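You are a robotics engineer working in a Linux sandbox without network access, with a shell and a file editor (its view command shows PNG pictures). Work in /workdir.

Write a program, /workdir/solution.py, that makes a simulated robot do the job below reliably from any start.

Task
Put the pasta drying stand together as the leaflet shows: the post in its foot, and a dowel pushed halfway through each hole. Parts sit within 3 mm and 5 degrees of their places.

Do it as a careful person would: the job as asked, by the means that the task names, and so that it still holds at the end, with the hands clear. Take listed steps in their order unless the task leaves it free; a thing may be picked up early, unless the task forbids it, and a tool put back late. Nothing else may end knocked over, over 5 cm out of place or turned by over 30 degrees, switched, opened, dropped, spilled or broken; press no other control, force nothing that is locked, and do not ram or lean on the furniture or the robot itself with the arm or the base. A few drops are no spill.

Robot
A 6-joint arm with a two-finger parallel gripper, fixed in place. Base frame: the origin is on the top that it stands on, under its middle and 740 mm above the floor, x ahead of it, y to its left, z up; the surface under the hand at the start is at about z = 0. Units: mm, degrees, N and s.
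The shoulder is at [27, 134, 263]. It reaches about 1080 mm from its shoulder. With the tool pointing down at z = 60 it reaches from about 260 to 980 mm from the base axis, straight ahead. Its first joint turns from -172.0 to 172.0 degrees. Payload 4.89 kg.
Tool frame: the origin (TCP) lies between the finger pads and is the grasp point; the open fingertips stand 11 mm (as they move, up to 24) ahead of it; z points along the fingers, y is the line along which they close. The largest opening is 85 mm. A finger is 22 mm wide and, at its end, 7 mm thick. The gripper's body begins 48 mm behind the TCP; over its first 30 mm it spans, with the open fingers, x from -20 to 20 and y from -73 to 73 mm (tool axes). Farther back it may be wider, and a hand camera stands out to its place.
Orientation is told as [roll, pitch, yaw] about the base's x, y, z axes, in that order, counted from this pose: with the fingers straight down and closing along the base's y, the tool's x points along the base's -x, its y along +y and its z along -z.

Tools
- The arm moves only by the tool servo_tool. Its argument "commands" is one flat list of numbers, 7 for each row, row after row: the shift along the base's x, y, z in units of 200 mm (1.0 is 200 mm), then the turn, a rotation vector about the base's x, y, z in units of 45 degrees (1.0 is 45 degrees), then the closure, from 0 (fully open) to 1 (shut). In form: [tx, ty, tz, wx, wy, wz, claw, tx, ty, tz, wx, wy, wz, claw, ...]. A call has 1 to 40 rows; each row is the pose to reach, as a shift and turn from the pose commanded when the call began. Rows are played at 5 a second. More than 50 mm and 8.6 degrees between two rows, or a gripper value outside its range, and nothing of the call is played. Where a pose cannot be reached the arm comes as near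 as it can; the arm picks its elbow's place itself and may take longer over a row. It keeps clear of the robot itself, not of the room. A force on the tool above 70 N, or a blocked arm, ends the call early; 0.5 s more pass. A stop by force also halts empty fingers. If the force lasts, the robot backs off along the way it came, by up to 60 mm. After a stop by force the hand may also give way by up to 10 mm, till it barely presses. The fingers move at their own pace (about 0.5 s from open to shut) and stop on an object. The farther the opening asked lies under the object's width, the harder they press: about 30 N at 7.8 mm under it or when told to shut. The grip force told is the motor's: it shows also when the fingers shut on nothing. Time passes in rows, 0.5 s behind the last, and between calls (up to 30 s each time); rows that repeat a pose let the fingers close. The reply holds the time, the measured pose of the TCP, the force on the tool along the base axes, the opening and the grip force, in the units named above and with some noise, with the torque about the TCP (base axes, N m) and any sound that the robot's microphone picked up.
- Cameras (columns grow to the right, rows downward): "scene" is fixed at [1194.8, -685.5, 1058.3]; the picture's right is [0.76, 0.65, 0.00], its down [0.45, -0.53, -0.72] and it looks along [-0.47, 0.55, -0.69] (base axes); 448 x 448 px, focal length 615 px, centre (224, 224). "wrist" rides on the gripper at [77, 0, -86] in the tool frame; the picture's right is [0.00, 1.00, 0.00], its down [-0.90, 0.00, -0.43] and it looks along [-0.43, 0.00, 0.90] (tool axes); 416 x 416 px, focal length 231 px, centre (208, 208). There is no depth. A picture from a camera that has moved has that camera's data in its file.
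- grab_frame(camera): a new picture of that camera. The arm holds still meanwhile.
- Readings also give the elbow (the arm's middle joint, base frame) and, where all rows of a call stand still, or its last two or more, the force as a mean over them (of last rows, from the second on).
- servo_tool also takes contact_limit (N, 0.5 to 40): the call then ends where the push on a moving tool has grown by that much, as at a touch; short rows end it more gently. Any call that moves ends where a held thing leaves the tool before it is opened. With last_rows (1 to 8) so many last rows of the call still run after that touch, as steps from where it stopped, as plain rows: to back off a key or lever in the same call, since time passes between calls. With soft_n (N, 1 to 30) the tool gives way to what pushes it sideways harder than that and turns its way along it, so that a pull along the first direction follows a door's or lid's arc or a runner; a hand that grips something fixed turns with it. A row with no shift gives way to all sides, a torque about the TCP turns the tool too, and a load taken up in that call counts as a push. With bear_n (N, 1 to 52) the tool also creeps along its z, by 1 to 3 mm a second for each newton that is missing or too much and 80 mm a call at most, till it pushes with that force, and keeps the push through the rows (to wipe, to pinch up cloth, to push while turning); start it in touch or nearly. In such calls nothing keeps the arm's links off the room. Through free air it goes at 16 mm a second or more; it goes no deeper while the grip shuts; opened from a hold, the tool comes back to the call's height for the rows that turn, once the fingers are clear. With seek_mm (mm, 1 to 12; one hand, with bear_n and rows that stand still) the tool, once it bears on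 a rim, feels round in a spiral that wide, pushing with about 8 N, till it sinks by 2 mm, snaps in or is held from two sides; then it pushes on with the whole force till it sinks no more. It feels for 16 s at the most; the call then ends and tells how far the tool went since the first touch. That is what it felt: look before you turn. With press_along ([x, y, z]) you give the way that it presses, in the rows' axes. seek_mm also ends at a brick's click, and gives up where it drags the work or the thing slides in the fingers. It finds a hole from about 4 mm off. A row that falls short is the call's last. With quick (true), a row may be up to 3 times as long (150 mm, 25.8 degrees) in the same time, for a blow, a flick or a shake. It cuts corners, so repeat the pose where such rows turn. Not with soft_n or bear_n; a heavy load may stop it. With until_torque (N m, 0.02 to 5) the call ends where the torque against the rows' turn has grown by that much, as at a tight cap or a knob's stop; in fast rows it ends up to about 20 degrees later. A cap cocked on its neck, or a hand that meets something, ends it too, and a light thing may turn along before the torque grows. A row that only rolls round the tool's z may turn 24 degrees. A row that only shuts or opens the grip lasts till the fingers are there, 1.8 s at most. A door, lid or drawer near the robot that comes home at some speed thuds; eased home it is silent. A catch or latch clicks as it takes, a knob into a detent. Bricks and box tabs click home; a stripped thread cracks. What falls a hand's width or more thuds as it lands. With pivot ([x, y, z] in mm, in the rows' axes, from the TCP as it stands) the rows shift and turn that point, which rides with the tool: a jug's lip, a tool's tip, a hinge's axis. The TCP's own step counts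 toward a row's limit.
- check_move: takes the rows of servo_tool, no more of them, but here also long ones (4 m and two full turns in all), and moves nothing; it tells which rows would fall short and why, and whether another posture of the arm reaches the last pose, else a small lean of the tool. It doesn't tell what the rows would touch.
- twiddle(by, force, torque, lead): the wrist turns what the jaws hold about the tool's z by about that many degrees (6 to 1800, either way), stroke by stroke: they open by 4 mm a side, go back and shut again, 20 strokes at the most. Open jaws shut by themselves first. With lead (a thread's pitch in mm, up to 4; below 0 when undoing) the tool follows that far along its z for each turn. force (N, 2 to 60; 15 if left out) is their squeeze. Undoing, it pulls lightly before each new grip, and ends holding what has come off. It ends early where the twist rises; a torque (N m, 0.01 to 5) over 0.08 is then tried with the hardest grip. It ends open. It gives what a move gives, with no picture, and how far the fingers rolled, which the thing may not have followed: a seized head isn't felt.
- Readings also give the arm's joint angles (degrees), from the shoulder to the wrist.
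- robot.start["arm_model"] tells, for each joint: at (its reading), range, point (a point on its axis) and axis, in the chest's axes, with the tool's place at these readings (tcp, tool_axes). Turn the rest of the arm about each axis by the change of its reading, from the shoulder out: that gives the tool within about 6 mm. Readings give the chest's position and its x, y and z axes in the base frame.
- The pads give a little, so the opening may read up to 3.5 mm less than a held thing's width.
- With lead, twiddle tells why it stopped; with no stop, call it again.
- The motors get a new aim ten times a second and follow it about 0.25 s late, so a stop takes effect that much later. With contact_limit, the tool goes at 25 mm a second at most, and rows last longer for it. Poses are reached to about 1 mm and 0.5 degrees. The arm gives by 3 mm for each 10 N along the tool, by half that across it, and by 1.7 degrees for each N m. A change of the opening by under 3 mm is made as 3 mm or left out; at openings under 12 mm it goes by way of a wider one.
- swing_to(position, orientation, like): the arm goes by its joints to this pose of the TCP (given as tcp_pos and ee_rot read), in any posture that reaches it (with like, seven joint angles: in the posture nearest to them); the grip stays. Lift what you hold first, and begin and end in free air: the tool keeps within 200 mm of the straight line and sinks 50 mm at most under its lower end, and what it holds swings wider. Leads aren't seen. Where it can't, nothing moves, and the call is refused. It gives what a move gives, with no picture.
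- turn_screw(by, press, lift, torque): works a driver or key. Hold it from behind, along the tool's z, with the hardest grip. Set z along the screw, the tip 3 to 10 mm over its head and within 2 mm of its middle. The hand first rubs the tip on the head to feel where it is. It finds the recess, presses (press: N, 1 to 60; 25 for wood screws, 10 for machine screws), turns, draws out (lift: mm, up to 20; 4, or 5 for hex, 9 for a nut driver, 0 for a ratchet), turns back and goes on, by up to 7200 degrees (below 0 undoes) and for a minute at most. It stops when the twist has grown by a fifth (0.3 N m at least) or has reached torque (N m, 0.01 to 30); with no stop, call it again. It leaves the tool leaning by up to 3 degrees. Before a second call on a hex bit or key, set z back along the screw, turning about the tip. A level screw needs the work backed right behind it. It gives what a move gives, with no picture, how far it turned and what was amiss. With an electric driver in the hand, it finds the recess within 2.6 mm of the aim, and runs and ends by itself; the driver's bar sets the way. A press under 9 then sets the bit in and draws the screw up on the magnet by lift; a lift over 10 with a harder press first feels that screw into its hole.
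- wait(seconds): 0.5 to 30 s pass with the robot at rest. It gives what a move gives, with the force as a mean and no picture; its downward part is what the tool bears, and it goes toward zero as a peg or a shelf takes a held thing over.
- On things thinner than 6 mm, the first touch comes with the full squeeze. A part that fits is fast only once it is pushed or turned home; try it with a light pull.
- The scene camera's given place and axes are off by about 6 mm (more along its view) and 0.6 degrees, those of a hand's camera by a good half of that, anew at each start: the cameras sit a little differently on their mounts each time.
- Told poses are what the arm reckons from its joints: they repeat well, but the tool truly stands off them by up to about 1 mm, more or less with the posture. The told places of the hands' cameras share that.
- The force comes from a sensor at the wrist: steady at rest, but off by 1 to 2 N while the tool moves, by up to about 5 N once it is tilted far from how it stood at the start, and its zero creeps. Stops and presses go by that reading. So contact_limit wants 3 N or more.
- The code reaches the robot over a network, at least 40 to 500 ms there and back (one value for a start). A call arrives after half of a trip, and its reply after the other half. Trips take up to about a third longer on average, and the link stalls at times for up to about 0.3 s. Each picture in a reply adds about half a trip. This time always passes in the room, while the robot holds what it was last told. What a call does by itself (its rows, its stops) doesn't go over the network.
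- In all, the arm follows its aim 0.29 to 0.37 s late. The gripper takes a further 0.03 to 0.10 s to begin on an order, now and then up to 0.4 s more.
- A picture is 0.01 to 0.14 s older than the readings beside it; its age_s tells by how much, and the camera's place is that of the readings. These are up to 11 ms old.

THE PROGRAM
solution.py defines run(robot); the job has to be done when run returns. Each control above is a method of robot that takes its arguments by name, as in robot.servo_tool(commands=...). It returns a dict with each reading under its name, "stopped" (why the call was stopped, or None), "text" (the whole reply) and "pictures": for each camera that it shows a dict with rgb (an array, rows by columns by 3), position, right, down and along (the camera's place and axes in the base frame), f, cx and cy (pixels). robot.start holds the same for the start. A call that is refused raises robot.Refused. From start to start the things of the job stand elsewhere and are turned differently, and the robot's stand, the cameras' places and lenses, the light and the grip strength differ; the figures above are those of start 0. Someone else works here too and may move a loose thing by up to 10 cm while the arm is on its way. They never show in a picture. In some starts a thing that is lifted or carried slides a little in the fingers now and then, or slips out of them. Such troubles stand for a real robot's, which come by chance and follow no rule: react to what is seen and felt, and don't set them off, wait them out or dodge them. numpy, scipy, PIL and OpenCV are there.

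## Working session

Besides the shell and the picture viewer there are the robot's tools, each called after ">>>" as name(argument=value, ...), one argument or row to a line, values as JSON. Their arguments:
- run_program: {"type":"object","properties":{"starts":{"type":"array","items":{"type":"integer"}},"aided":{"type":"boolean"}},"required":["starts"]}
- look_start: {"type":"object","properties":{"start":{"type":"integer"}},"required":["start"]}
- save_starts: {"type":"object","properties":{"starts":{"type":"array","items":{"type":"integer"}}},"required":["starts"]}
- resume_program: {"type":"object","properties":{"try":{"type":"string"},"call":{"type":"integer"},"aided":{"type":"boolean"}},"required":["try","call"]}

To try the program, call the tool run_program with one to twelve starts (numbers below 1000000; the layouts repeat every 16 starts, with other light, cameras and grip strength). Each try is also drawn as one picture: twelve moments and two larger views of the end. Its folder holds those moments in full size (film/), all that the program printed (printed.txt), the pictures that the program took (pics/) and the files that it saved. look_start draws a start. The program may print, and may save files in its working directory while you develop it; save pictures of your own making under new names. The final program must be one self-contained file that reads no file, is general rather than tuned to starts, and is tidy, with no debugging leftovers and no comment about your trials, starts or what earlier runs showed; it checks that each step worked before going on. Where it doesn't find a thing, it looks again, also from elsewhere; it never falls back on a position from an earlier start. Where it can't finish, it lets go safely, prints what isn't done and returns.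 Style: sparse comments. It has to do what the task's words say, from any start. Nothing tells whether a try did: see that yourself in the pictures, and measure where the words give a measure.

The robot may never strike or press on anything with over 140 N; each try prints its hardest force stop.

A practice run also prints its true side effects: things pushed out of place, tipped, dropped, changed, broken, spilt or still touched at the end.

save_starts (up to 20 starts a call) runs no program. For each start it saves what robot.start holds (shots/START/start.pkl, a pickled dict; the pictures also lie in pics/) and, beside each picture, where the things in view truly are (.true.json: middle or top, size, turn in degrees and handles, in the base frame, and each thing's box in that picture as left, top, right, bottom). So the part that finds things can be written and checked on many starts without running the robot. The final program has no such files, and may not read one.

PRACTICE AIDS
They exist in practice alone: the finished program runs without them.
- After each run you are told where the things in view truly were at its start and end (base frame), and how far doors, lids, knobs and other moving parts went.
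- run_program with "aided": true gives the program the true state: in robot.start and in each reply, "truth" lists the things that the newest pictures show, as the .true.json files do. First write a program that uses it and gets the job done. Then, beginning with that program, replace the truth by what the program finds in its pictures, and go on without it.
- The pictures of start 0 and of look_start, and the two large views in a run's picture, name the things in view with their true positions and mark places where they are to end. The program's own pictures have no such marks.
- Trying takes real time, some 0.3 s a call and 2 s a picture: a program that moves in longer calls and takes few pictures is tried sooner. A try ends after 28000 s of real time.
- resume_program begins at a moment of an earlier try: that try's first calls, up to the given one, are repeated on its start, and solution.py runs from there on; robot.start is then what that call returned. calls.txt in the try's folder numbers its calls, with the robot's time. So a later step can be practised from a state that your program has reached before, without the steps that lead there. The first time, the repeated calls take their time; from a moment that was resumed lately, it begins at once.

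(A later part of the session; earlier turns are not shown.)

```bash
cd /workdir; ls; wc -l src/*; cat build.sh; cat dev.py
```

```text
__pycache__
build.sh
collect.py
dbg.py
dev.py
ed.py
feas.py
full.py
lay.py
lib0.py
logs.py
m004.pkl
m1.npy
m1.py
m2.npy
m2.py
mont.py
offs.py
ov.py
pics
pushes.py
runs
s1.txt
s2.txt
shots
showlog.py
sim.py
solution.py
src
start0
stub.py
t_14.py
t_a.py
t_b.py
t_c.py
t_cl.py
t_coarse.py
t_col.py
t_d.py
t_dist.py
t_ends.py
t_fd.py
t_fd2.py
t_fe.py
t_feat.py
t_fit.py
t_hd.py
t_held.py
t_post.py
t_route.py
t_show.py
t_so.py
t_sv.py
t_wall.py
t_x.py
truthlib.py
view
vis0.py
   93 src/p0_head.py
   57 src/p1_kin.py
  143 src/p2_room.py
  142 src/p3_view.py
  134 src/p4_find.py
  236 src/p5_fit.py
  137 src/p6_arm.py
  687 src/p7_job.py
 1629 total
#!/bin/sh
cd /workdir; cat src/p*.py > full.py
import sys,time,pickle,functools,inspect; sys.path.insert(0,'/workdir')
import full as F
from full import *
import dbg
np.set_printoptions(precision=1,suppress=True,linewidth=220)
OUT=open('out.txt','w'); S=dict(n=0,depth=0,truth=None,t0=time.time(),log=[],fits=[])
def log(*a): print('  '*S['depth']+' '.join(str(x) for x in a),file=OUT,flush=True)
NAMES={id(getattr(F,n)):n for n in 'POST BARE_POST SEATED_POST DISC FOOT DOWEL HELD_DOWEL LEAFLET'.split()}
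TN=dict(POST='drilled post',BARE_POST='drilled post',SEATED_POST='drilled post',DISC='round foot',FOOT='round foot',DOWEL='dowel',HELD_DOWEL='dowel',LEAFLET='leaflet')
def hook(robot):
    for name in ('servo_tool','grab_frame','wait'):
        def w(f=getattr(robot,name),name=name,**k):
            r=f(**k); S['n']+=1
            if name=='grab_frame':
                S['truth']=r.get('truth'); r['pictures'][k['camera']]['n']=S['n']; r['pictures'][k['camera']]['truth']=r.get('truth')
            elif r['stopped'] or 'out of reach' in r['text'] or 'sound' in r['text'] or 'hear' in r['text']: log('#%d'%S['n'],'STOP',r['stopped'],[l for l in r['text'].split('\n') if l.split(':')[0] not in('time_s','ee_rot','ft_torque','grasp_force','elbow','chest position','chest axes',"joints allow a turn about the tool's z of")])
            elif S.get('verbose') and name=='servo_tool': log('#%d'%S['n'],np.array(r['tcp_pos']),'F',np.array(r.get('mean force',r['ft_force'])),'w',r['grip_width'],'T',r['ft_torque'])
            return r
        setattr(robot,name,w)
    vi=View.__init__
    def init(self,picture,mount,tool=None,opening=None):
        vi(self,picture,mount,tool,opening); self.n=picture.get('n',0); self.truth=picture.get('truth'); S['log'].append((self.n,picture,mount,tool,opening))
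    View.__init__=init
    f0=F.fit
    def fit(model,views,T,frame,spread,reaches=(5,3,2)):
        R,s=f0(model,views,T,frame,spread,reaches); n=NAMES[id(model)]
        st=[f.function for f in inspect.stack(0)[1:4]]
        S['fits'].append((n,[v.n for v in views],T,frame,spread,reaches,R,s,st))
        if not any(x.startswith('find_') for x in st): log('fit',n,[v.n for v in views],'share %.2f'%s,'moved',(inverse(frame)@R@inverse(T)@frame)[:3,3],turn_between(T,R)@frame[:3,:3],cmp(n,R,views[-1].truth))
        return R,s
    F.fit=fit
    def cmp(n,R,truth):
        c=[t for t in truth or [] if t['name']==TN[n]]
        if not c or R is None: return ''
        p=place(R,{'LEAFLET':(0,96,133),'DISC':(0,0,14),'FOOT':(0,0,14)}.get(n,(0,0,0)))
        t=min(c,key=lambda t:np.linalg.norm(p-t['centre']))
        return 'ERR %s yaw %.1f/%.1f true %s tilt %.1f true %s'%(p-t['centre'],azimuth(R[:3,0]),azimuth(R[:3,2]),t['yaw'],np.degrees(np.arccos(np.clip(R[2,2],-1,1))),t['tilt'])
    for fn,n in (('find_post','POST'),('find_leaflet','LEAFLET'),('find_dowels','DOWEL')):
        def w(views,*a,f=getattr(F,fn),fn=fn,n=n):
            r=f(views,*a); vs=views if isinstance(views,list) else [views]
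            tr=[t for v in vs for t in v.truth or []]
            log(fn,[v.n for v in vs],'none' if r is None else ' | '.join(str(x[:3,3])+cmp(n,x,tr)[:24] for x in (r if isinstance(r,list) else [r]))); return r
        setattr(F,fn,w)
    for name,f in list(vars(Job).items()):
        if inspect.isfunction(f) and name not in('__init__','note_obstacles','hole_frame','aim_pose','locate_foot','seat_for','tilt','pick_options','hardest_first','screens','droop','post_grasps','plan_insertion','persist','do','look_down'):
            def w(self,*a,f=f,name=name,**k):
                log('>',name,[x for x in a if isinstance(x,(int,float,tuple))],'#%d'%S['n'],'%.0fs'%(time.time()-S['t0'])); S['depth']+=1
                v=S.get('verbose'); S['verbose']=v or name in('push','lower_post','take','make_room','grip_in_place')
                try:
                    r=f(self,*a,**k)
                    if name=='plan_dowel' and r: log('=',(r[0]@r[1])[:3,3],r[3:],'draw',(r[2][1]-r[2][0])[:3,3])
                    if name=='plan_post': log('=',place(inverse(self.post),r[0][:3,3]),'z',r[0][:3,2]@self.post[:3,:3],r[0][:3,2],'aside',r[1] is not None)
                    if name in('measure_dowel','push','lower_post','calibrate'): log('=',r if name in('push','lower_post') else {k:round(float(x),1) for k,x in self.filled.items()})
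                    return r
                except Trouble as e: log('!!',e); raise
                finally: S['depth']-=1; S['verbose']=v
            setattr(Job,name,w)
class Abort(Exception): pass
def run(robot,budget=3):
    hook(robot)
    lg=Job.let_go; S['lg']=0
    def let_go(self):
        S['lg']+=1
        if S['lg']>budget: raise Abort()
        lg(self)
    Job.let_go=let_go
    try: F.run(robot)
    except Abort: print('ABORTED')
    finally:
        pickle.dump(dict(log=S['log'],fits=S['fits']),open('log.pkl','wb')); print('real time %.0f s, cpu %.0f s'%(time.time()-S['t0'],time.process_time()))
```

```bash
cd /workdir; cat src/p0*; cat src/p1*; cat src/p2*
```

```text
"""Assembles the pasta drying stand: the post into its foot, then a dowel halfway through each hole."""
import itertools

import cv2
import numpy as np
from scipy.ndimage import map_coordinates
from scipy.optimize import least_squares
from scipy.spatial import cKDTree
from scipy.spatial.transform import Rotation

# The parts, in mm. The post's frame: origin at its middle, z to the knob, x along the lowest hole.
FOOT_R, FOOT_TOP, SOCKET = 85.0, 28.0, 10.25
POST_R, POST_HALF, SHOULDER, KNOB, TENON = 17.0, 142.5, -119.5, 132.0, 10.0
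SEAT_Z = FOOT_TOP - SHOULDER
HOLES = [(-20.5 + 24.0 * k, 30.0 * k) for k in range(6)]
DOWEL_R, DOWEL_HALF, REST_Z = 5.0, 130.0, 21.0
LEAFLET_TOP = np.array([(-210.0, 156, 265), (210, 156, 265)])
TABLE_DEPTH = 680.0

# The robot's stand.
PLATE = np.array([(-145.0, -210, 66), (160, 130, 102)])
MAST = np.array([(-105.0, -155, 100), (-105, -155, 1200)])

# The hand, in the tool frame.
DOWN = np.diag([-1.0, 1.0, -1.0])
FULL_OPENING = 85.0
X, Y, Z = np.eye(3)


class Trouble(Exception):
    """A step that did not work."""


def unit(v):
    return v / np.linalg.norm(v, axis=-1, keepdims=True)


def heading(degrees):
    a = np.radians(degrees)
    return np.stack([np.cos(a), np.sin(a), 0 * a], -1)


def azimuth(v):
    return np.degrees(np.arctan2(v[1], v[0]))


def wrap(angle, period=360.0):
    return (angle + period / 2) % period - period / 2


def turn(degrees):
    """The rotation matrix of a rotation vector in degrees."""
    return cv2.Rodrigues(np.radians(np.asarray(degrees, float)))[0]


def turn_between(a, b):
    return np.degrees(Rotation.from_matrix(b[:3, :3] @ a[:3, :3].T).as_rotvec())


def pose(position=(0, 0, 0), rotation=np.eye(3)):
    T = np.eye(4)
    T[:3, :3], T[:3, 3] = rotation, position
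    return T


def shifted(T, shift):
    return pose(T[:3, 3] + shift, T[:3, :3])


def turned(T, degrees, about):
    R = turn(degrees)
    return pose(about + R @ (T[:3, 3] - about), R @ T[:3, :3])


def place(T, points):
    return np.asarray(points) @ T[:3, :3].T + T[:3, 3]


def inverse(T):
    return np.linalg.inv(T)


def level_pose(position, yaw):
    return pose(position, turn(yaw * Z))


def line(start, end, step=35.0, angle=7.0):
    """Poses along the straight way from start (left out) to end."""
    shift, spin = end[:3, 3] - start[:3, 3], turn_between(start, end)
    n = max(1, int(np.ceil(max(np.linalg.norm(shift) / step, np.linalg.norm(spin) / angle))))
    return [pose(start[:3, 3] + shift * i / n, turn(spin * i / n) @ start[:3, :3]) for i in range(1, n + 1)]


class Kinematics:
    """The arm in its elbow-up posture."""

    def __init__(self, start):
        model = start["arm_model"]
        at, point, axis = (np.array(model[key], float) for key in ("at", "point", "axis"))
        limits = np.delete(np.array(model["range"], float), 2, 0)
        self.low, self.high = limits[:, 0] + 2, limits[:, 1] - 2
        self.low[[1, 2, 4]], self.high[[0, 2, 4]] = (-32, 14, 20), (122, 156, 160)
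        self.base = point[0] + [0, 0, start["chest position"][2]]
        local = (point - point[0]) @ turn(at[0] * Z)
        self.side_upper, self.side_fore, self.side_wrist = local[1, 1], local[3, 1], local[6, 1]
        self.upper = np.linalg.norm((local[3] - local[1])[::2])
        self.fore = np.linalg.norm((local[4] - local[3])[::2])
        self.wrist = abs((point[6] - point[5]) @ axis[5])
        self.hand = abs((np.array(model["tcp"]) - point[5]) @ axis[6])

    def forward(self, q):
        """Tool poses and the arm's key points for an array of joint angles."""
        q = np.radians(np.atleast_2d(q))
        out = heading(np.degrees(q[:, 0]))
        side = np.cross(Z, out)
        pitch = q[:, 1] + q[:, 2] - q[:, 3]

        def leaning(angle):
            return out * np.sin(angle)[:, None] + Z * np.cos(angle)[:, None]

        elbow = self.base + self.upper * leaning(q[:, 1])
        forearm_end = elbow + self.fore * leaning(q[:, 1] + q[:, 2])
        centre = forearm_end + self.wrist * leaning(pitch + np.pi / 2) + self.side_wrist * side
        inner = Rotation.from_euler("YXZ", np.column_stack([pitch, np.pi / 2 - q[:, 4], -q[:, 5]]))
        T = np.tile(np.eye(4), (len(q), 1, 1))
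        T[:, :3, :3] = (Rotation.from_rotvec(q[:, :1] * Z) * inner).as_matrix() @ DOWN
        T[:, :3, 3] = centre + self.hand * T[:, :3, 2]
        return T, dict(side=side, shoulder=self.base + self.side_upper * side, elbow=elbow + self.side_upper * side,
                       fore=elbow + self.side_fore * side, wrist1=forearm_end + self.side_fore * side,
                       wrist2=forearm_end + self.side_wrist * side, wrist3=centre)

    def solve(self, T):
        """Joint angles for an array of tool poses; rows of NaN where one is out of reach."""
        T = np.reshape(T, (-1, 4, 4))
        w = T[:, :3, 3] - self.hand * T[:, :3, 2] - self.base
        with np.errstate(invalid="ignore"):
            reach = np.sqrt(w[:, 0] ** 2 + w[:, 1] ** 2 - self.side_wrist ** 2)
            q1 = np.arctan2(w[:, 1], w[:, 0]) - np.arctan2(self.side_wrist, np.nan_to_num(reach))
            inner = Rotation.from_rotvec(-q1[:, None] * Z).as_matrix() @ T[:, :3, :3] @ DOWN
            pitch = np.arctan2(inner[:, 0, 2], inner[:, 2, 2])
            q5 = np.pi / 2 + np.arcsin(np.clip(inner[:, 1, 2], -1, 1))
            q6 = -np.arctan2(inner[:, 1, 0], inner[:, 1, 1])
            r, z = reach - self.wrist * np.cos(pitch), w[:, 2] + self.wrist * np.sin(pitch)
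            q3 = np.arccos((r * r + z * z - self.upper ** 2 - self.fore ** 2) / (2 * self.upper * self.fore))
            q2 = np.arctan2(r, z) - np.arctan2(self.fore * np.sin(q3), self.upper + self.fore * np.cos(q3))
            q = np.degrees(np.column_stack([wrap(q1, 2 * np.pi), q2, q3, q2 + q3 - pitch, q5, q6]))
            q[~(np.all((q >= self.low) & (q <= self.high), 1) & (reach > 110))] = np.nan
        return q


def rod_distance(points, a, b):
    along = b - a
    share = np.clip(np.sum((points - a) * along, -1) / np.sum(along * along, -1), 0, 1)
    return np.linalg.norm(points - a - share[..., None] * along, axis=-1)


def box_distance(points, low, high):
    gap = np.maximum(np.subtract(low, points), points - high)
    return np.linalg.norm(np.maximum(gap, 0), axis=-1) + np.minimum(gap.max(-1), 0)


def rod_ends(T, half):
    return place(T, [-half * Z, half * Z])


def rod_spheres(T, half, radius):
    """Spheres along a rod that lies on the z axis of T."""
    points = np.linspace(*rod_ends(T, half), 11)
    return np.column_stack([points, np.full(len(points), radius)])


class Room:
    """What the arm must keep clear of, and ways round it."""

    CLUTTER, TALL = 36.0, 290.0
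    BODY = np.array([(0, 0, -60, 26), (0, 0, -100, 42), (0, 0, -135, 44), (0, 0, -170, 44), (0, 0, -205, 46),
                     (0, 0, -242, 55), (0, 0, -268, 46), (80, 0, -97, 25), (55, 0, -110, 16),
                     (-47, 10, -91, 21), (-47, -10, -91, 21)], float)
    # How far the first joint may turn towards the stand's mast, by the second joint's angle.
    TURN_LIMIT = ((-5, 2, 22, 30, 40, 45, 50, 54), (-105.5, -108, -107.5, -109.5, -114.5, -119.5, -129, -140))

    def __init__(self, kin):
        self.kin = kin
        self.leaflet = None
        self.wall = None
        self.rods = []
        self.ceiling = self.TALL
        self.random = np.random.default_rng(0)

    def fixed_distance(self, points, mast=True):
        """Distance to the robot's stand, the leaflet, the wall and what is stored along the wall."""
        gaps = [box_distance(points, *PLATE), rod_distance(points, *MAST) - (34 if mast else 14)]
        if self.leaflet is not None:
            x, y, z = np.moveaxis(place(inverse(self.leaflet), points), -1, 0)
            sides = np.stack([np.abs(x) - 210, np.maximum(0.508 * z - 0.861 * y, y - 195), z - 265], -1)
            gaps.append(np.linalg.norm(np.maximum(sides, 0), axis=-1) + np.minimum(sides.max(-1), 0))
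        if self.wall is not None:
            depth = place(inverse(self.wall), points)[..., 1]
            gaps += [-depth, np.maximum(-depth - 100, points[..., 2] - 180)]
        return np.min(gaps, 0)

    def link_spheres(self, key):
        """Middles and radii of spheres that cover the arm's links, with the joint housings at their ends."""
        cap = key["wrist2"] + 20 * unit(key["wrist2"] - key["wrist3"])
        links = [(key["shoulder"], key["elbow"], 52, 52, 7), (key["wrist1"], key["wrist2"], 50, 50, 3),
                 (cap, key["wrist3"], 46, 46, 4)]
        links += [(key["fore"] + s * key["side"], key["wrist1"] + s * key["side"], 66, 49, 11) for s in (20, -20)]
        return (np.concatenate([np.linspace(a, b, n, axis=1) for a, b, _, _, n in links], 1)[:, 1:],
                np.concatenate([np.linspace(*link[2:]) for link in links])[1:])

    def clearance(self, q, opening, held=None, working=False):
        """The smallest gap for each row of joint angles. At work the fingers and their load may touch the parts."""
        q = np.atleast_2d(q)
        valid = ~np.isnan(q).any(1)
        T, key = self.kin.forward(np.nan_to_num(q))
        half = opening / 2
        tips = np.array([(0, s * y, z, r) for s in (1, -1) for y, z, r in
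                         ((half + 3, 10, 14), (half + 8, -12, 15), (half / 2 + 28, -38, 20), (46, -62, 22))])
        spheres = np.vstack([self.BODY, tips] + ([] if held is None else [held]))
        points = np.einsum("nij,sj->nsi", T[:, :3, :3], spheres[:, :3]) + T[:, None, :3, 3]
        gaps = [self.fixed_distance(points) - spheres[:, 3]]
        base = np.broadcast_to(self.kin.base, key["elbow"].shape)
        for a, b, radius in ((base - 170 * Z, base + 20 * Z, 72), (base, key["shoulder"], 72),
                             (key["shoulder"], key["elbow"], 55), (key["fore"], key["wrist1"], 30)):
            gaps.append(rod_distance(points, a[:, None], b[:, None]) - radius - spheres[:, 3] + 10)
        if working:
            spheres, points = self.BODY, points[:, :len(self.BODY)]
        links, widths = self.link_spheres(key)
        gaps.append(self.fixed_distance(links, mast=False) - widths)
        points = np.concatenate([points, links], 1)
        radii = np.concatenate([spheres[:, 3] - (15 if working else 0), widths])
        far = np.linalg.norm(points[..., :2] - self.kin.base[:2], axis=-1) > 230
        gaps.append(points[..., 2] - np.where(far, self.ceiling, self.CLUTTER) - radii)
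        gaps += [rod_distance(points, a, b) - radius - radii for a, b, radius in self.rods]
        if self.leaflet is not None:
            tip = base + 160 * unit(key["shoulder"] - base)
            gaps.append(12 + 10 * (rod_distance(place(self.leaflet, LEAFLET_TOP), base[:, None], tip[:, None]) - 62))
        gaps.append(12 + 10 * (q[:, :1] - np.interp(q[:, 1:2], *self.TURN_LIMIT)))
        return np.where(valid, np.concatenate(gaps, 1).min(1), -1000.0)

    def work_cost(self, corners, opening, held=None):
        """Grows as straight moves through these tool poses come near things; infinite where they cannot be made."""
        q = self.kin.solve([corners[0]] + [T for a, b in zip(corners, corners[1:]) for T in line(a, b)])
        if not np.abs(np.diff(q, axis=0)).max() < 30:
            return np.inf
        gap = self.clearance(q, opening, held, working=True).min()
        return max(0, 30 - gap) if gap > 12 else np.inf

    def effort(self, a, b):
        return np.linalg.norm((b - a) * (12, 10, 7, 4, 4, 2.5), axis=-1)

    def sweep(self, corners):
        legs = [np.linspace(a, b, int(self.effort(a, b) / 22) + 2)[1:] for a, b in zip(corners, corners[1:])]
        return np.vstack([corners[0]] + legs)

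    def route(self, start, goal, opening, held=None):
        """A short free way between two sets of joint angles, or None."""
        ends = self.clearance([start, goal], opening, held)
        if np.isnan(goal).any():
            return None

        def free(corners, margin):
            q = self.sweep(corners)
            wanted = np.minimum(margin, np.minimum(ends[0] - 3 + 0.12 * self.effort(q, start),
                                                   ends[1] - 3 + 0.12 * self.effort(q, goal)))
            return bool(np.all(self.clearance(q, opening, held) >= wanted))

        def near(q, margin):
            T = self.kin.forward(q)[0][0]
            shifts = [(0, 0, h) for h in (40, 90, 160, 240, 320)]
            shifts += list(self.random.uniform((-220, -220, 0), (220, 220, 340), (40, 3)))
            shifts += list(self.random.uniform((-110, -110, -20), (110, 110, 70), (30, 3)))
            options = self.kin.solve([shifted(T, shift) for shift in shifts])
            return [q] + list(options[self.clearance(options, opening, held) > min(margin, 25)])

        for margin in (45, 25, 14):
            if free([start, goal], margin):
                return self.sweep([start, goal])
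            outs = [q for q in near(start, margin) if free([start, q], margin)]
            ins = [q for q in near(goal, margin) if free([q, goal], margin)]
            ways = [[start, a, b, goal] for a in outs for b in ins]
            ways.sort(key=lambda way: sum(map(self.effort, way, way[1:])))
            ways = ways[:100] + ways[100::max(1, len(ways) // 200)]
            for _ in range(200 if ways else 0):
                way = ways[self.random.integers(len(ways))]
                middle = (way[1] + way[2]) / 2 + self.random.normal(0, (15, 15, 20, 25, 15, 30))
                ways.append(way[:2] + [np.clip(middle, self.kin.low, self.kin.high)] + way[2:])
            for way in ways:
                if free(way, margin):
                    return self.sweep(way)
        return None
```

```bash
cd /workdir; cat src/p6*
```

```text
def hand_turn(yaw, lean, roll=0.0):
    """The tool pointing down, with the camera looking towards yaw, the fingers leaning that way, rolled about it."""
    return turn(yaw * Z) @ turn(roll * X) @ turn(-lean * Y) @ DOWN


def grip_pose(point, R, ahead, width):
    """The tool with the point between its pads, drawn back if need be to keep the fingertips off the table."""
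    tips = box_corners((-11, 11), (-width / 2 - 12, width / 2 + 12), (fingertip(width) - ahead,))
    ahead += max(0, 1.5 - point[2] - np.min(tips @ R[2])) / max(-R[2, 2], 0.1)
    return pose(point - ahead * R[:, 2], R) if ahead < fingertip(width) else None


def drawn_back(T, distance):
    return shifted(T, -distance * T[:3, 2])


def lifted(T):
    return drawn_back(shifted(T, 40 * Z), 35)


def cheapest(options, works=lambda option: True):
    """Of (cost, option) pairs, the option of the lowest finite cost that works, or None."""
    ranked = sorted((pair for pair in options if pair[0] < np.inf), key=lambda pair: pair[0])
    return next((option for _, option in ranked[:6] if works(option)), None)


class Arm:
    """Moves the tool and takes pictures."""

    def __init__(self, robot):
        self.robot, self.reply = robot, robot.start
        self.kin = Kinematics(robot.start)
        self.room = Room(self.kin)
        self.goal = self.tool
        self.opening = FULL_OPENING
        self.load = None
        self.failures = 0
        self.mount = inverse(self.tool) @ camera_pose(robot.start["pictures"]["wrist"])

    @property
    def tool(self):
        return tool_pose(self.reply)

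    @property
    def joints(self):
        return np.delete(self.reply["joint angles"], 2)

    @property
    def width(self):
        return self.reply["grip_width"]

    def play(self, poses, learn=0.5, **options):
        """Runs through the poses; False if the arm was stopped. learn: how much of a miss to make up for later."""
        poses = list(poses)
        while poses:
            spins = [turn_between(self.goal, T) for T in poses[:40]]
            count = next((i for i, spin in enumerate(spins) if np.linalg.norm(spin) > 150), len(spins))
            rows = [np.r_[(T[:3, 3] - self.goal[:3, 3]) / 200, spin / 45, 1 - self.opening / FULL_OPENING]
                    for T, spin in zip(poses[:count], spins)]
            self.reply = self.robot.servo_tool(commands=[float(v) for v in np.concatenate(rows)], **options)
            self.goal, poses = poses[count - 1], poses[count:]
            miss, twist = self.tool[:3, 3] - self.goal[:3, 3], turn_between(self.goal, self.tool)
            if self.reply["stopped"] or np.linalg.norm(miss) > 8 or np.linalg.norm(twist) > 4:
                self.goal = self.tool
                return False
            if not poses:
                self.goal = pose(self.goal[:3, 3] + learn * miss, turn(learn * twist) @ self.goal[:3, :3])
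        return True

    def slide(self, *corners, step=25.0, **options):
        """Straight moves through the corners."""
        poses = [T for a, b in zip((self.goal,) + corners, corners) for T in line(a, b, step)]
        return self.play(poses + poses[-1:] * 2, **options)

    def bear(self, poses, force, **options):
        """Runs through the poses while pressing downward."""
        self.play(poses, bear_n=force, press_along=[0, 0, -1], **options)
        self.goal = self.tool

    def can_travel(self, T, opening, load=None, start=None):
        start = self.joints if start is None else self.kin.solve(start)[0]
        return self.room.route(start, self.kin.solve(T)[0], opening, load) is not None

    def travel(self, T):
        """A planned move through free air."""
        way = self.room.route(self.joints, self.kin.solve(T)[0], self.width, self.load)
        if way is None:
            raise Trouble("no free way for the arm")
        step, angle = (42, 7.5) if self.load is None else (28, 5.5)
        fine = np.vstack([np.linspace(a, b, 4, endpoint=False) for a, b in zip(way, way[1:])])
        poses, last, before = [], self.goal, self.goal
        for ahead in list(self.kin.forward(fine)[0]) + [T]:
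            if (np.linalg.norm(ahead[:3, 3] - last[:3, 3]) > step
                    or np.linalg.norm(turn_between(last, ahead)) > angle) and before is not last:
                poses += line(last, before, 45, 8)
                last = before
            before = ahead
        if not self.play(poses + line(last, T, 15, 3) + [T]):
            raise Trouble("the arm was stopped on its way (%s)" % self.reply["stopped"])

    def set_opening(self, opening):
        self.opening = opening
        self.play([self.goal] * 3, learn=0)

    def force(self):
        return np.array(self.reply.get("mean force", self.reply["ft_force"]))

    def look(self):
        return View(self.robot.grab_frame(camera="wrist")["pictures"]["wrist"], self.mount, self.tool, self.width)

    def overview(self):
        picture = self.robot.grab_frame(camera="scene")["pictures"]["scene"]
        return View(picture, camera_pose(picture))

    def look_at(self, target, distances, yaws=np.arange(0, 360, 15), leans=(-10, 5, -25), spot=(0, -0.38)):
        """Takes a picture from the handiest free place, with the target at that spot in it or else beside the load.
        Earlier distances and leans are preferred."""
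        sides = spot[:1] if self.load is None else (-0.4, 0.4)
        rays = [self.mount[:3, :3] @ unit(np.array([side, spot[1], 1])) for side in sides]
        options, costs = [], []
        for (i, distance), (j, lean), roll, yaw, ray in itertools.product(
                enumerate(distances), enumerate(leans), (0, 15, -15), yaws, rays):
            R = hand_turn(yaw, lean, roll)
            options.append(pose(target - R @ (self.mount[:3, 3] + distance * ray), R))
            costs.append(400 * (i + j + (roll != 0)))
        q = self.kin.solve(options)
        gaps = self.room.clearance(q, self.width, self.load)
        costs = np.where(gaps > 22, costs + self.room.effort(self.joints, q) + 15 * np.maximum(50 - gaps, 0), np.inf)
        for best in np.argsort(costs + self.whim(len(costs)) * 40)[:4]:
            if costs[best] < np.inf and self.room.route(self.joints, q[best], self.width, self.load) is not None:
                self.travel(options[best])
                return self.look()
        raise Trouble("no free place to look from")

    def whim(self, count=None):
        """Random extra costs, so that a step which failed is not done the same way again."""
        return self.room.random.uniform(0, 12 * self.failures, count)
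```

```bash
cd /workdir; sed -n 1,420p src/p7*
```

```text
def rod_frame(T, flip):
    """A frame with x along a rod, or against it, and z as nearly upward as can be."""
    x = T[:3, 2] * (-1 if flip else 1)
    y = unit(np.cross(Z if abs(x[2]) < 0.9 else X, x))
    return np.column_stack([x, y, np.cross(x, y)])


def dowel_in(hole, depth, pitch=0.0, roll=0.0, yaw=0.0):
    """A dowel on the x axis of a hole's frame, its tip this far past the post's axis and dipping by pitch."""
    line_frame = hole @ pose(rotation=turn(yaw * Z) @ turn(pitch * Y) @ turn(roll * X))
    return line_frame @ lying((depth - DOWEL_HALF) * X, 0)


def dowel_hold(lean, tip, ahead=15.0):
    """A dowel's pose in the tool frame, with its tip this far from the fingers."""
    R = hand_turn(0, lean)
    return inverse(pose(-ahead * R[:, 2], R)) @ lying((tip - DOWEL_HALF) * X, 0)


def force_limit(height):
    """A level push at this height that neither slides nor tips the stand."""
    return min(1.5, 290 / height)


class Job:
    # Ways to hold a dowel: the tool's lean, the length ahead of the fingers, how near they can come to the post's axis.
    GRIPS = ((25, 178, 48), (20, 145, 55), (12, 105, 70))
    SHOULDER_SWEEP = 232.0
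    # The post's pivot in the socket, and the play in degrees of the post there and of a dowel in its hole.
    PIVOT_Z, PLAY, DROOP = 15.0, 2.0, 1.5

    def __init__(self, robot):
        self.arm = Arm(robot)
        self.room = self.arm.room
        self.foot = self.post = self.clutter = self.way_back = None
        self.seated = False
        self.loose = []
        self.filled = {}

    def persist(self, name, step, *args, tries=5):
        for self.arm.failures in range(tries):
            try:
                step(*args)
                self.arm.failures = 0
                return True
            except Trouble as trouble:
                print("%s: %s" % (name, trouble))
                self.let_go()
        self.arm.failures = 0
        return False

    def note_obstacles(self, filled=None):
        upright = self.post is not None and self.post[2, 2] > 0.9
        self.room.rods = [(*rod_ends(self.post, POST_HALF - 15), POST_R)] if upright else []
        self.room.rods += [(*rod_ends(self.post @ dowel_in(hole_pose(k), DOWEL_HALF + offset), DOWEL_HALF), DOWEL_R)
                           for k, offset in (self.filled if filled is None else filled).items()]

    # Finding things

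    def rise(self, middle):
        arm = self.arm
        up = max(0.0, 380 - arm.goal[2, 3]) * Z
        for inward in (0, 0.3, 0.6):
            T = shifted(arm.goal, up + inward * up[2] * unit((middle - arm.goal[:3, 3]) * (1, 1, 0)))
            if self.room.clearance(arm.kin.solve(T), arm.width)[0] > 12:
                break
        arm.slide(T, step=40)

    def look_down(self, q1, radius, yaw):
        """A picture from high up, with the first joint as near to q1 as is free."""
        arm = self.arm
        for q1 in np.linspace(max(q1, -103), max(arm.joints[0], -103), 12):
            position = arm.kin.base * (1, 1, 0) + radius * heading(q1) + arm.kin.side_wrist * heading(q1 + 90) + 480 * Z
            T = pose(position, hand_turn(q1 + yaw, -10))
            if self.room.clearance(arm.kin.solve(T), arm.width)[0] > 50:
                arm.travel(T)
                break
        view = arm.look()
        view.set_mount(arm.mount, 14)
        return view

    def look_round(self, middle):
        arm = self.arm
        way = (middle - arm.kin.base)[:2]
        q1 = azimuth(way) - np.degrees(np.arcsin(min(1, arm.kin.side_wrist / np.linalg.norm(way))))
        arm.set_opening(FULL_OPENING)
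        return [self.look_down(q1 + arm.room.random.uniform(-5, 5) * arm.failures, radius, yaw + arm.whim() / 3)
                for radius, yaw in ((520, 135), (720, 45), (720, -45), (520, -135))]

    def survey(self):
        """Finds the parts and what stands in the way, and learns how the hand's camera sits."""
        arm, room = self.arm, self.room
        scene = arm.overview()
        middle = scene.point_at(scene.centre, 0)
        score, foot = spot_foot([scene], middle, 700)
        middle = foot if score > 0.5 else middle
        self.rise(middle)
        views = [self.look_down(arm.joints[0], radius, yaw) for radius, yaw in ((470, 95), (560, 150))]
        room.leaflet = find_leaflet(views, arm.kin.base)
        views += self.look_round(middle)
        score, middle = spot_foot(views, middle, 600)
        if score < 0.6:
            raise Trouble("the foot was not found")
        mount, self.foot, _ = fit_mount(views, arm.mount, middle)
        for view in views:
            view.set_mount(mount, 14)
        room.leaflet = find_leaflet(views, middle)
        self.post = find_post(views, middle, 800)
        if room.leaflet is None or self.post is None:
            raise Trouble("the leaflet or the post was not found")
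        room.wall, room.ceiling = spot_wall(views, middle, room.leaflet), room.CLUTTER
        self.note_obstacles()
        self.make_room()
        self.calibrate()
        for view in views:
            view.set_mount(arm.mount, 4)
        self.loose, self.clutter = spot_dowels(views, middle, 800), spot_grey(views, middle, 520)

    def make_room(self):
        """Eases the leaflet back where its corner stands in the way of the arm's shoulder."""
        arm, room = self.arm, self.room
        for _ in range(3):
            radii = np.linalg.norm((place(room.leaflet, LEAFLET_TOP) - arm.kin.base)[:, :2], axis=1)
            if radii.min() > self.SHOULDER_SWEEP - 5:
                return
            back, options = room.leaflet[:3, 1], []
            for along, lean, roll in itertools.product((150, 125, 100), (15, 25), np.arange(-45, 46, 9)):
                R = hand_turn(azimuth(back), lean, roll)
                point = place(room.leaflet, (along * (-1, 1)[np.argmin(radii)], 65, 110))
                touch = pose(point - fingertip(0) * R[:, 2], R)
                way = [shifted(touch, 40 * Z - 40 * back), shifted(touch, -35 * back)]
                options.append((room.work_cost(way, 0) + (150 - along) / 5 + abs(roll) / 9, way + [touch]))
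            way = cheapest(options)
            if way is None:
                raise Trouble("the leaflet is in the way of the arm")
            arm.set_opening(0)
            arm.travel(way[0])
            arm.slide(way[1])
            arm.slide(shifted(way[2], min(55, self.SHOULDER_SWEEP - radii.min() - 4) * back), step=5, contact_limit=15)
            arm.slide(way[0])
            arm.set_opening(FULL_OPENING)
            leaflet = find_leaflet([self.look_down(arm.joints[0], 520, yaw) for yaw in (95, 150)], arm.kin.base)
            if leaflet is None:
                raise Trouble("the leaflet was not found again")
            room.leaflet = leaflet
        raise Trouble("the leaflet stays in the way of the arm")

    def calibrate(self):
        arm = self.arm
        middle, views = self.foot[:3, 3] * (1, 1, 0), []
        out = azimuth(middle - arm.kin.base)
        for yaw, lean, distance, spot in ((-110, -10, 330, (0, 0.25)), (-80, 0, 300, (0.5, -0.3)), (-50, 15, 230, (0, -0.4)),
                                          (-10, -30, 300, (-0.5, -0.3)), (30, -10, 200, (0, -0.4)), (60, -20, 300, (0.5, -0.4)),
                                          (100, 12, 300, (-0.5, -0.3)), (130, -25, 320, (0, 0.25))):
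            try:
                views.append(arm.look_at(middle + FOOT_TOP * Z, distance + np.array([0, 60, 130]),
                                         out + yaw + np.array([-15, 0, 15]), (lean, -10), spot))
            except Trouble:
                continue
        if len(views) < 5:
            raise Trouble("too few views of the foot")
        mount, foot, share = fit_mount(views, arm.mount, spot_foot(views, middle, 250)[1])
        if share < 0.85:
            raise Trouble("the views of the foot disagree")
        arm.mount, self.foot = mount, foot

    def locate_foot(self, view):
        """Follows the foot in a view; True if it has moved."""
        model = DISC if self.seated else FOOT
        foot, share = fit_resting(model, [view], self.foot, (5, 3, 2), roll=0 if self.seated else 3)
        if share < 0.6:
            middle = spot_foot([view], self.foot[:3, 3], 280)[1]
            middle = fit_resting(DISC, [view], level_pose(middle, 0), (10, 6, 3))[0][:3, 3]
            foot, share = fit_resting(model, [view], spot_socket([view], middle), (4, 2, 2), roll=5)
            if share < 0.5:
                raise Trouble("the foot was not found")
        moved = np.linalg.norm((foot - self.foot)[:2, 3])
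        if moved > 2 or abs(turn_between(self.foot, foot)[2]) > 2.5:
            self.foot = foot
        return moved > 5

    # Taking and letting go

    def take(self, grasp, lift, width):
        arm = self.arm
        arm.slide(drawn_back(grasp, 35))
        if not arm.slide(grasp, step=5, contact_limit=6):
            raise Trouble("the fingers met something")
        opening = arm.opening
        arm.set_opening(0)
        if abs(arm.width - width + 1) > 3:
            raise Trouble("the fingers closed on nothing, or on something else")
        self.way_back = ([grasp] + lift, opening)
        if not arm.slide(*lift, step=12):
            raise Trouble("it did not come up")

    def release(self, opening, distance=60):
        arm = self.arm
        arm.set_opening(opening)
        arm.load = self.way_back = None
        ways = [drawn_back(arm.goal, distance), shifted(arm.goal, distance * Z), drawn_back(arm.goal, distance / 3)]
        free = [T for T in ways if self.room.work_cost([arm.goal, T], opening) < np.inf]
        arm.slide((free + ways[-1:])[0], step=15)

    def let_go(self):
        """Lays down what is held where it came from, and gets the fingers clear."""
        arm = self.arm
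        if self.way_back is not None and arm.width > 5:
            way, opening = self.way_back
            try:
                arm.travel(way[-1])
            except Trouble:
                way = [shifted(arm.goal, -arm.goal[2, 3] * Z)]
            arm.slide(*way[::-1], step=5, contact_limit=4)
            self.release(opening)
        elif arm.opening < FULL_OPENING:
            self.release(max(arm.opening, arm.width + 14))

    def grip_in_place(self, options, opening):
        """Shuts the fingers at the end of the cheapest way, which begins with two poses. Returns that way."""
        arm = self.arm
        way = cheapest(options, lambda way: arm.can_travel(way[0], opening))
        if way is None:
            raise Trouble("no way to reach it")
        arm.set_opening(opening)
        arm.travel(way[0])
        if not arm.slide(way[1], step=5, contact_limit=3):
            raise Trouble("the fingers met something")
        arm.set_opening(0)
        return way

    # The post

    def locate_post(self):
        for _ in range(3):
            if self.post is not None:
                self.note_obstacles()
                middle = self.post[:3, 3]
                self.arm.set_opening(FULL_OPENING)
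                if self.post[2, 2] > 0.9:
                    view = self.arm.look_at(middle + 20 * Z, (290, 350, 430), leans=(25, 15, 35, 0))
                else:
                    view = self.arm.look_at(middle, (270, 330, 420), leans=(-10, -25, 5))
                self.post = find_post([view], middle, 300)
                if self.post is not None:
                    self.note_obstacles()
                    return view
            self.post = find_post(self.look_round(self.foot[:3, 3]), self.foot[:3, 3], 800)
        raise Trouble("the post was not found")

    def seat_for(self, held):
        """The cheapest tool pose that has the held post in the socket, and its cost."""
        options = []
        for yaw in (0, 90, 180, 270):
            T = level_pose(np.append(self.foot[:2, 3], SEAT_Z), azimuth(self.foot[:3, 0]) + yaw) @ inverse(held)
            way = [shifted(T, 75 * Z), T, drawn_back(T, 60)]
            effort = self.room.effort(self.arm.joints, np.nan_to_num(self.arm.kin.solve(T)[0]))
            options.append((self.room.work_cost(way, 50) + effort / 200, T))
        return min(options, key=lambda pair: pair[0])

    def post_grasps(self, things):
        """(cost, grasp) for each way to get the fingers round the post, cheapest first. Best is a lean to the knob."""
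        post, options = self.post, []
        standing = post[2, 2] > 0.9
        things = things[rod_distance(things, *(rod_ends(post, POST_HALF) * (1, 1, 0) + [0 * Z, Z])) > POST_R + 2]
        things = things[np.linalg.norm((things - post[:3, 3])[:, :2], axis=1) < 220]
        things = np.vstack([things + z * Z for z in (8, 18, 28)] + [-1000 * Z])
        for along, slant, yaw, roll in itertools.product((40, 20, 0, 60, -25, 85, -55, -90), (45, 35, 25, 12, -5, -22, -40),
                                                         (0, 180), np.arange(0, 360, 20) if standing else np.arange(-21, 22, 7)):
            lean = slant if yaw else -slant
            grasp = grip_pose(place(post, along * Z), rod_frame(post, False) @ hand_turn(yaw, lean, roll), 8, 2 * POST_R)
            if grasp is not None and lean < 30:
                local = place(inverse(grasp), things)
                gap = min(box_distance(local, (-11, -31, -60), (11, 31, 22)).min(),
                          box_distance(local, (-15, -53, -90), (15, 53, -22)).min())
                cost = abs(along - 30) / 8 + (45 - abs(slant)) / 2 + yaw / 30 + 6 * max(0, 6 - gap) + self.arm.whim()
                options.append((cost + (0 if standing else abs(roll) / 2), grasp))
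        return sorted(options, key=lambda pair: pair[0])

    def handy_place(self, things, held):
        """A tool pose that lays the held post on free table, where it is easily taken again, or None."""
        room, options = self.room, []
        steps, near = np.arange(-360, 361, 30), cKDTree(things[:, :2])
        for x, y, yaw in itertools.product(steps, steps, range(0, 360, 20)):
            post = pose(self.foot[:3, 3] + (x, y, POST_R), turn(yaw * Z) @ self.post[:3, :3])
            axis = np.linspace(*rod_ends(post, POST_HALF), 15)
            gap = near.query(axis[:, :2], distance_upper_bound=70)[0].min()
            if (gap > 38 and place(inverse(room.wall), axis)[:, 1].min() > 100 - TABLE_DEPTH
                    and room.fixed_distance(np.vstack([axis, axis + 30 * Z])).min() > 38):
                again = [grip_pose(place(post, 30 * Z), rod_frame(post, False) @ hand_turn(0, lean), 8, 2 * POST_R)
                         for lean in (-35, -12)]
                costs = [room.work_cost([drawn_back(T, 80), T, lifted(T)], 46) for T in [post @ inverse(held)] + again]
                cost = costs[0] + min(costs[1], costs[2] + 8) + max(0, 60 - gap) + np.hypot(x, y) / 50 + abs(wrap(yaw)) / 30
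                options.append((cost + self.arm.whim(), post @ inverse(held)))
        return cheapest(options, lambda T: self.arm.can_travel(lifted(T), 34, rod_spheres(held, POST_HALF, POST_R)))

    def plan_post(self, view):
        """A grasp of the post, and None if it suits the foot, or else a tool pose that lays the post down elsewhere."""
        things = [self.clutter, spot_grey([view], self.post[:3, 3], 220), self.foot[:3, 3] + FOOT_R * heading(np.arange(360.0))]
        things = np.vstack(things + [np.linspace(*rod_ends(T, DOWEL_HALF), 60) for T in self.loose]) * (1, 1, 0)
        self.room.rods, direct, free = [], (60, None), []
        for cost, grasp in self.post_grasps(things):
            if cost < direct[0]:
                cost += self.room.work_cost([drawn_back(grasp, 80), grasp, lifted(grasp)], 46)
                free.append((cost, grasp))
            if cost < direct[0]:
                direct = min(direct, (cost + self.seat_for(inverse(grasp) @ self.post)[0], grasp), key=lambda pair: pair[0])
        grasp, aside = direct[1], None
        if grasp is None and self.post[2, 2] < 0.9:
            grasp = cheapest(free, lambda grasp: self.arm.can_travel(drawn_back(grasp, 80), 46))
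            aside = None if grasp is None else self.handy_place(things, inverse(grasp) @ self.post)
        self.note_obstacles()
        if direct[1] is None and aside is None:
            raise Trouble("no way to take the post")
        return grasp, aside

    def take_post(self):
        """Returns the post's pose in the tool frame."""
        arm = self.arm
        for _ in range(3):
            view = self.locate_post()
            grasp, aside = self.plan_post(view)
            held = inverse(grasp) @ self.post
            arm.set_opening(46 if self.post[2, 2] < 0.9 else 60)
            arm.travel(drawn_back(grasp, 80))
            near = arm.look()
            post, share = fit_resting(POST, [near], self.post, (6, 3, 2), roll=3)
            if share < 0.45 or np.linalg.norm((post - self.post)[:3, 3]) > 8:
                raise Trouble("the post is not where it was")
            self.post = fit(POST, [view, near], post, post, (1, 1, 1, 0.3, 0.3, 3), (3, 2))[0]
            grasp = self.post @ inverse(held)
            self.room.rods = []
            self.take(grasp, [lifted(grasp)], 2 * POST_R)
            arm.load = rod_spheres(held, POST_HALF, POST_R)
            if aside is None:
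                return held
            arm.travel(lifted(aside))
            self.post, self.way_back = aside @ held, ([aside, lifted(aside)], 46)
            self.let_go()
        raise Trouble("the post lies awkwardly")

    def look_at_held_post(self, view, held):
        """The hold as the picture shows it. Unless the post has slid, only its roll is taken from there."""
        T = view.tool @ held
        seen, share = fit(POST, [view], T, pose(view.tool[:3, 3], T[:3, :3]), (2, 2, 4, 2, 2, 4), (14, 7, 4, 2))
        if share < 0.3:
            raise Trouble("the post has shifted in the fingers")
        view.hide([place(seen, shape) for shape in POST.solids], 3)
        if np.linalg.norm(rod_ends(seen, POST_HALF) - rod_ends(T, POST_HALF), axis=1).max() < 5.5:
            seen = T @ level_pose((0, 0, 0), turn_between(T, seen) @ T[:3, 2])
        return inverse(view.tool) @ seen

    def lower_post(self, seat):
        """Lowers the tenon into the socket, feeling for it if need be; True if the post's shoulder rests on the foot."""
        arm = self.arm
        arm.slide(shifted(seat, 34 * Z))
        arm.slide(shifted(seat, 30 * Z))
        if arm.slide(shifted(seat, -8 * Z), step=2.5, contact_limit=4):
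            return False
        if arm.tool[2, 3] - seat[2, 3] > 15:
            arm.bear([arm.goal] * 5, 9, seek_mm=6)
        if 4 < arm.tool[2, 3] - seat[2, 3] < 25:
            arm.bear([turned(arm.goal, twist * Z, self.foot[:3, 3]) for twist in (0, 1, 2, 3, 3, 1, -1, -2, -3, -3, -1, 0, 0)], 7)
        return abs(arm.tool[2, 3] - seat[2, 3]) < 6

    def seat_post(self):
        arm = self.arm
        held = self.take_post()
        for miss in range(6):
            if miss % 2 == 0:
                view = arm.look_at(self.foot[:3, 3] + FOOT_TOP * Z, (300, 360, 440), leans=(-25, -10, 5))
                held = self.look_at_held_post(view, held)
                self.locate_foot(view)
            cost, seat = self.seat_for(held)
            if cost == np.inf:
                raise Trouble("no way to bring the post to the foot")
            target = seat @ held
            arm.travel(shifted(seat, 60 * Z))
            held = self.look_at_held_post(arm.look(), held)
            if self.lower_post(target @ inverse(held)):
                break
            arm.slide(shifted(seat, 60 * Z))
        else:
            raise Trouble("the tenon did not go into the socket")
        self.release(52)
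        self.post, self.seated = target, True
        self.note_obstacles()
        try:
            self.check_stand((0, 3))
        except Trouble:
            self.seated = False
            raise

    def check_stand(self, holes):
        """Looks across these holes, and measures the foot, the post and every dowel in sight."""
        arm, views = self.arm, []
        arm.set_opening(FULL_OPENING if arm.load is None else 0)
        for k in holes:
            hole = self.post @ hole_pose(k)
            yaws = azimuth(hole[:3, 0]) + np.add.outer([90, 270], [0, -15, 15, -30, 30]).ravel()
            middle = place(hole, self.filled.get(k, 0) * 0.6 * X) * (1, 1, 0.5) + 70 * Z
            views.append(arm.look_at(middle, (340, 400, 470), yaws, (5, -10, 20)))
            moved = self.locate_foot(views[-1])
            self.post = level_pose(np.append(self.foot[:2, 3], SEAT_Z), azimuth(self.post[:3, 0]))
            if moved:
                self.post = spot_holes(views[-1:], self.post, self.filled)[1]
            self.note_obstacles()
        self.foot = fit_resting(DISC, views, self.foot, (3, 2))[0]
        post = level_pose(np.append(self.foot[:2, 3], SEAT_Z), azimuth(self.post[:3, 0]))
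        pivot = level_pose(np.append(self.foot[:2, 3], self.PIVOT_Z), 0)
        post, share = fit(SEATED_POST, views, post, pivot, (0.3, 0.3, 0.3, 0.5, 0.5, 1), (7, 4, 2))
        if share < (0.1 if self.filled else 0.4) or abs(post[2, 3] - SEAT_Z) > 3:
            raise Trouble("the post is not seated in the foot")
        self.post = post
        self.note_obstacles()
        return views

    def tilt(self):
```

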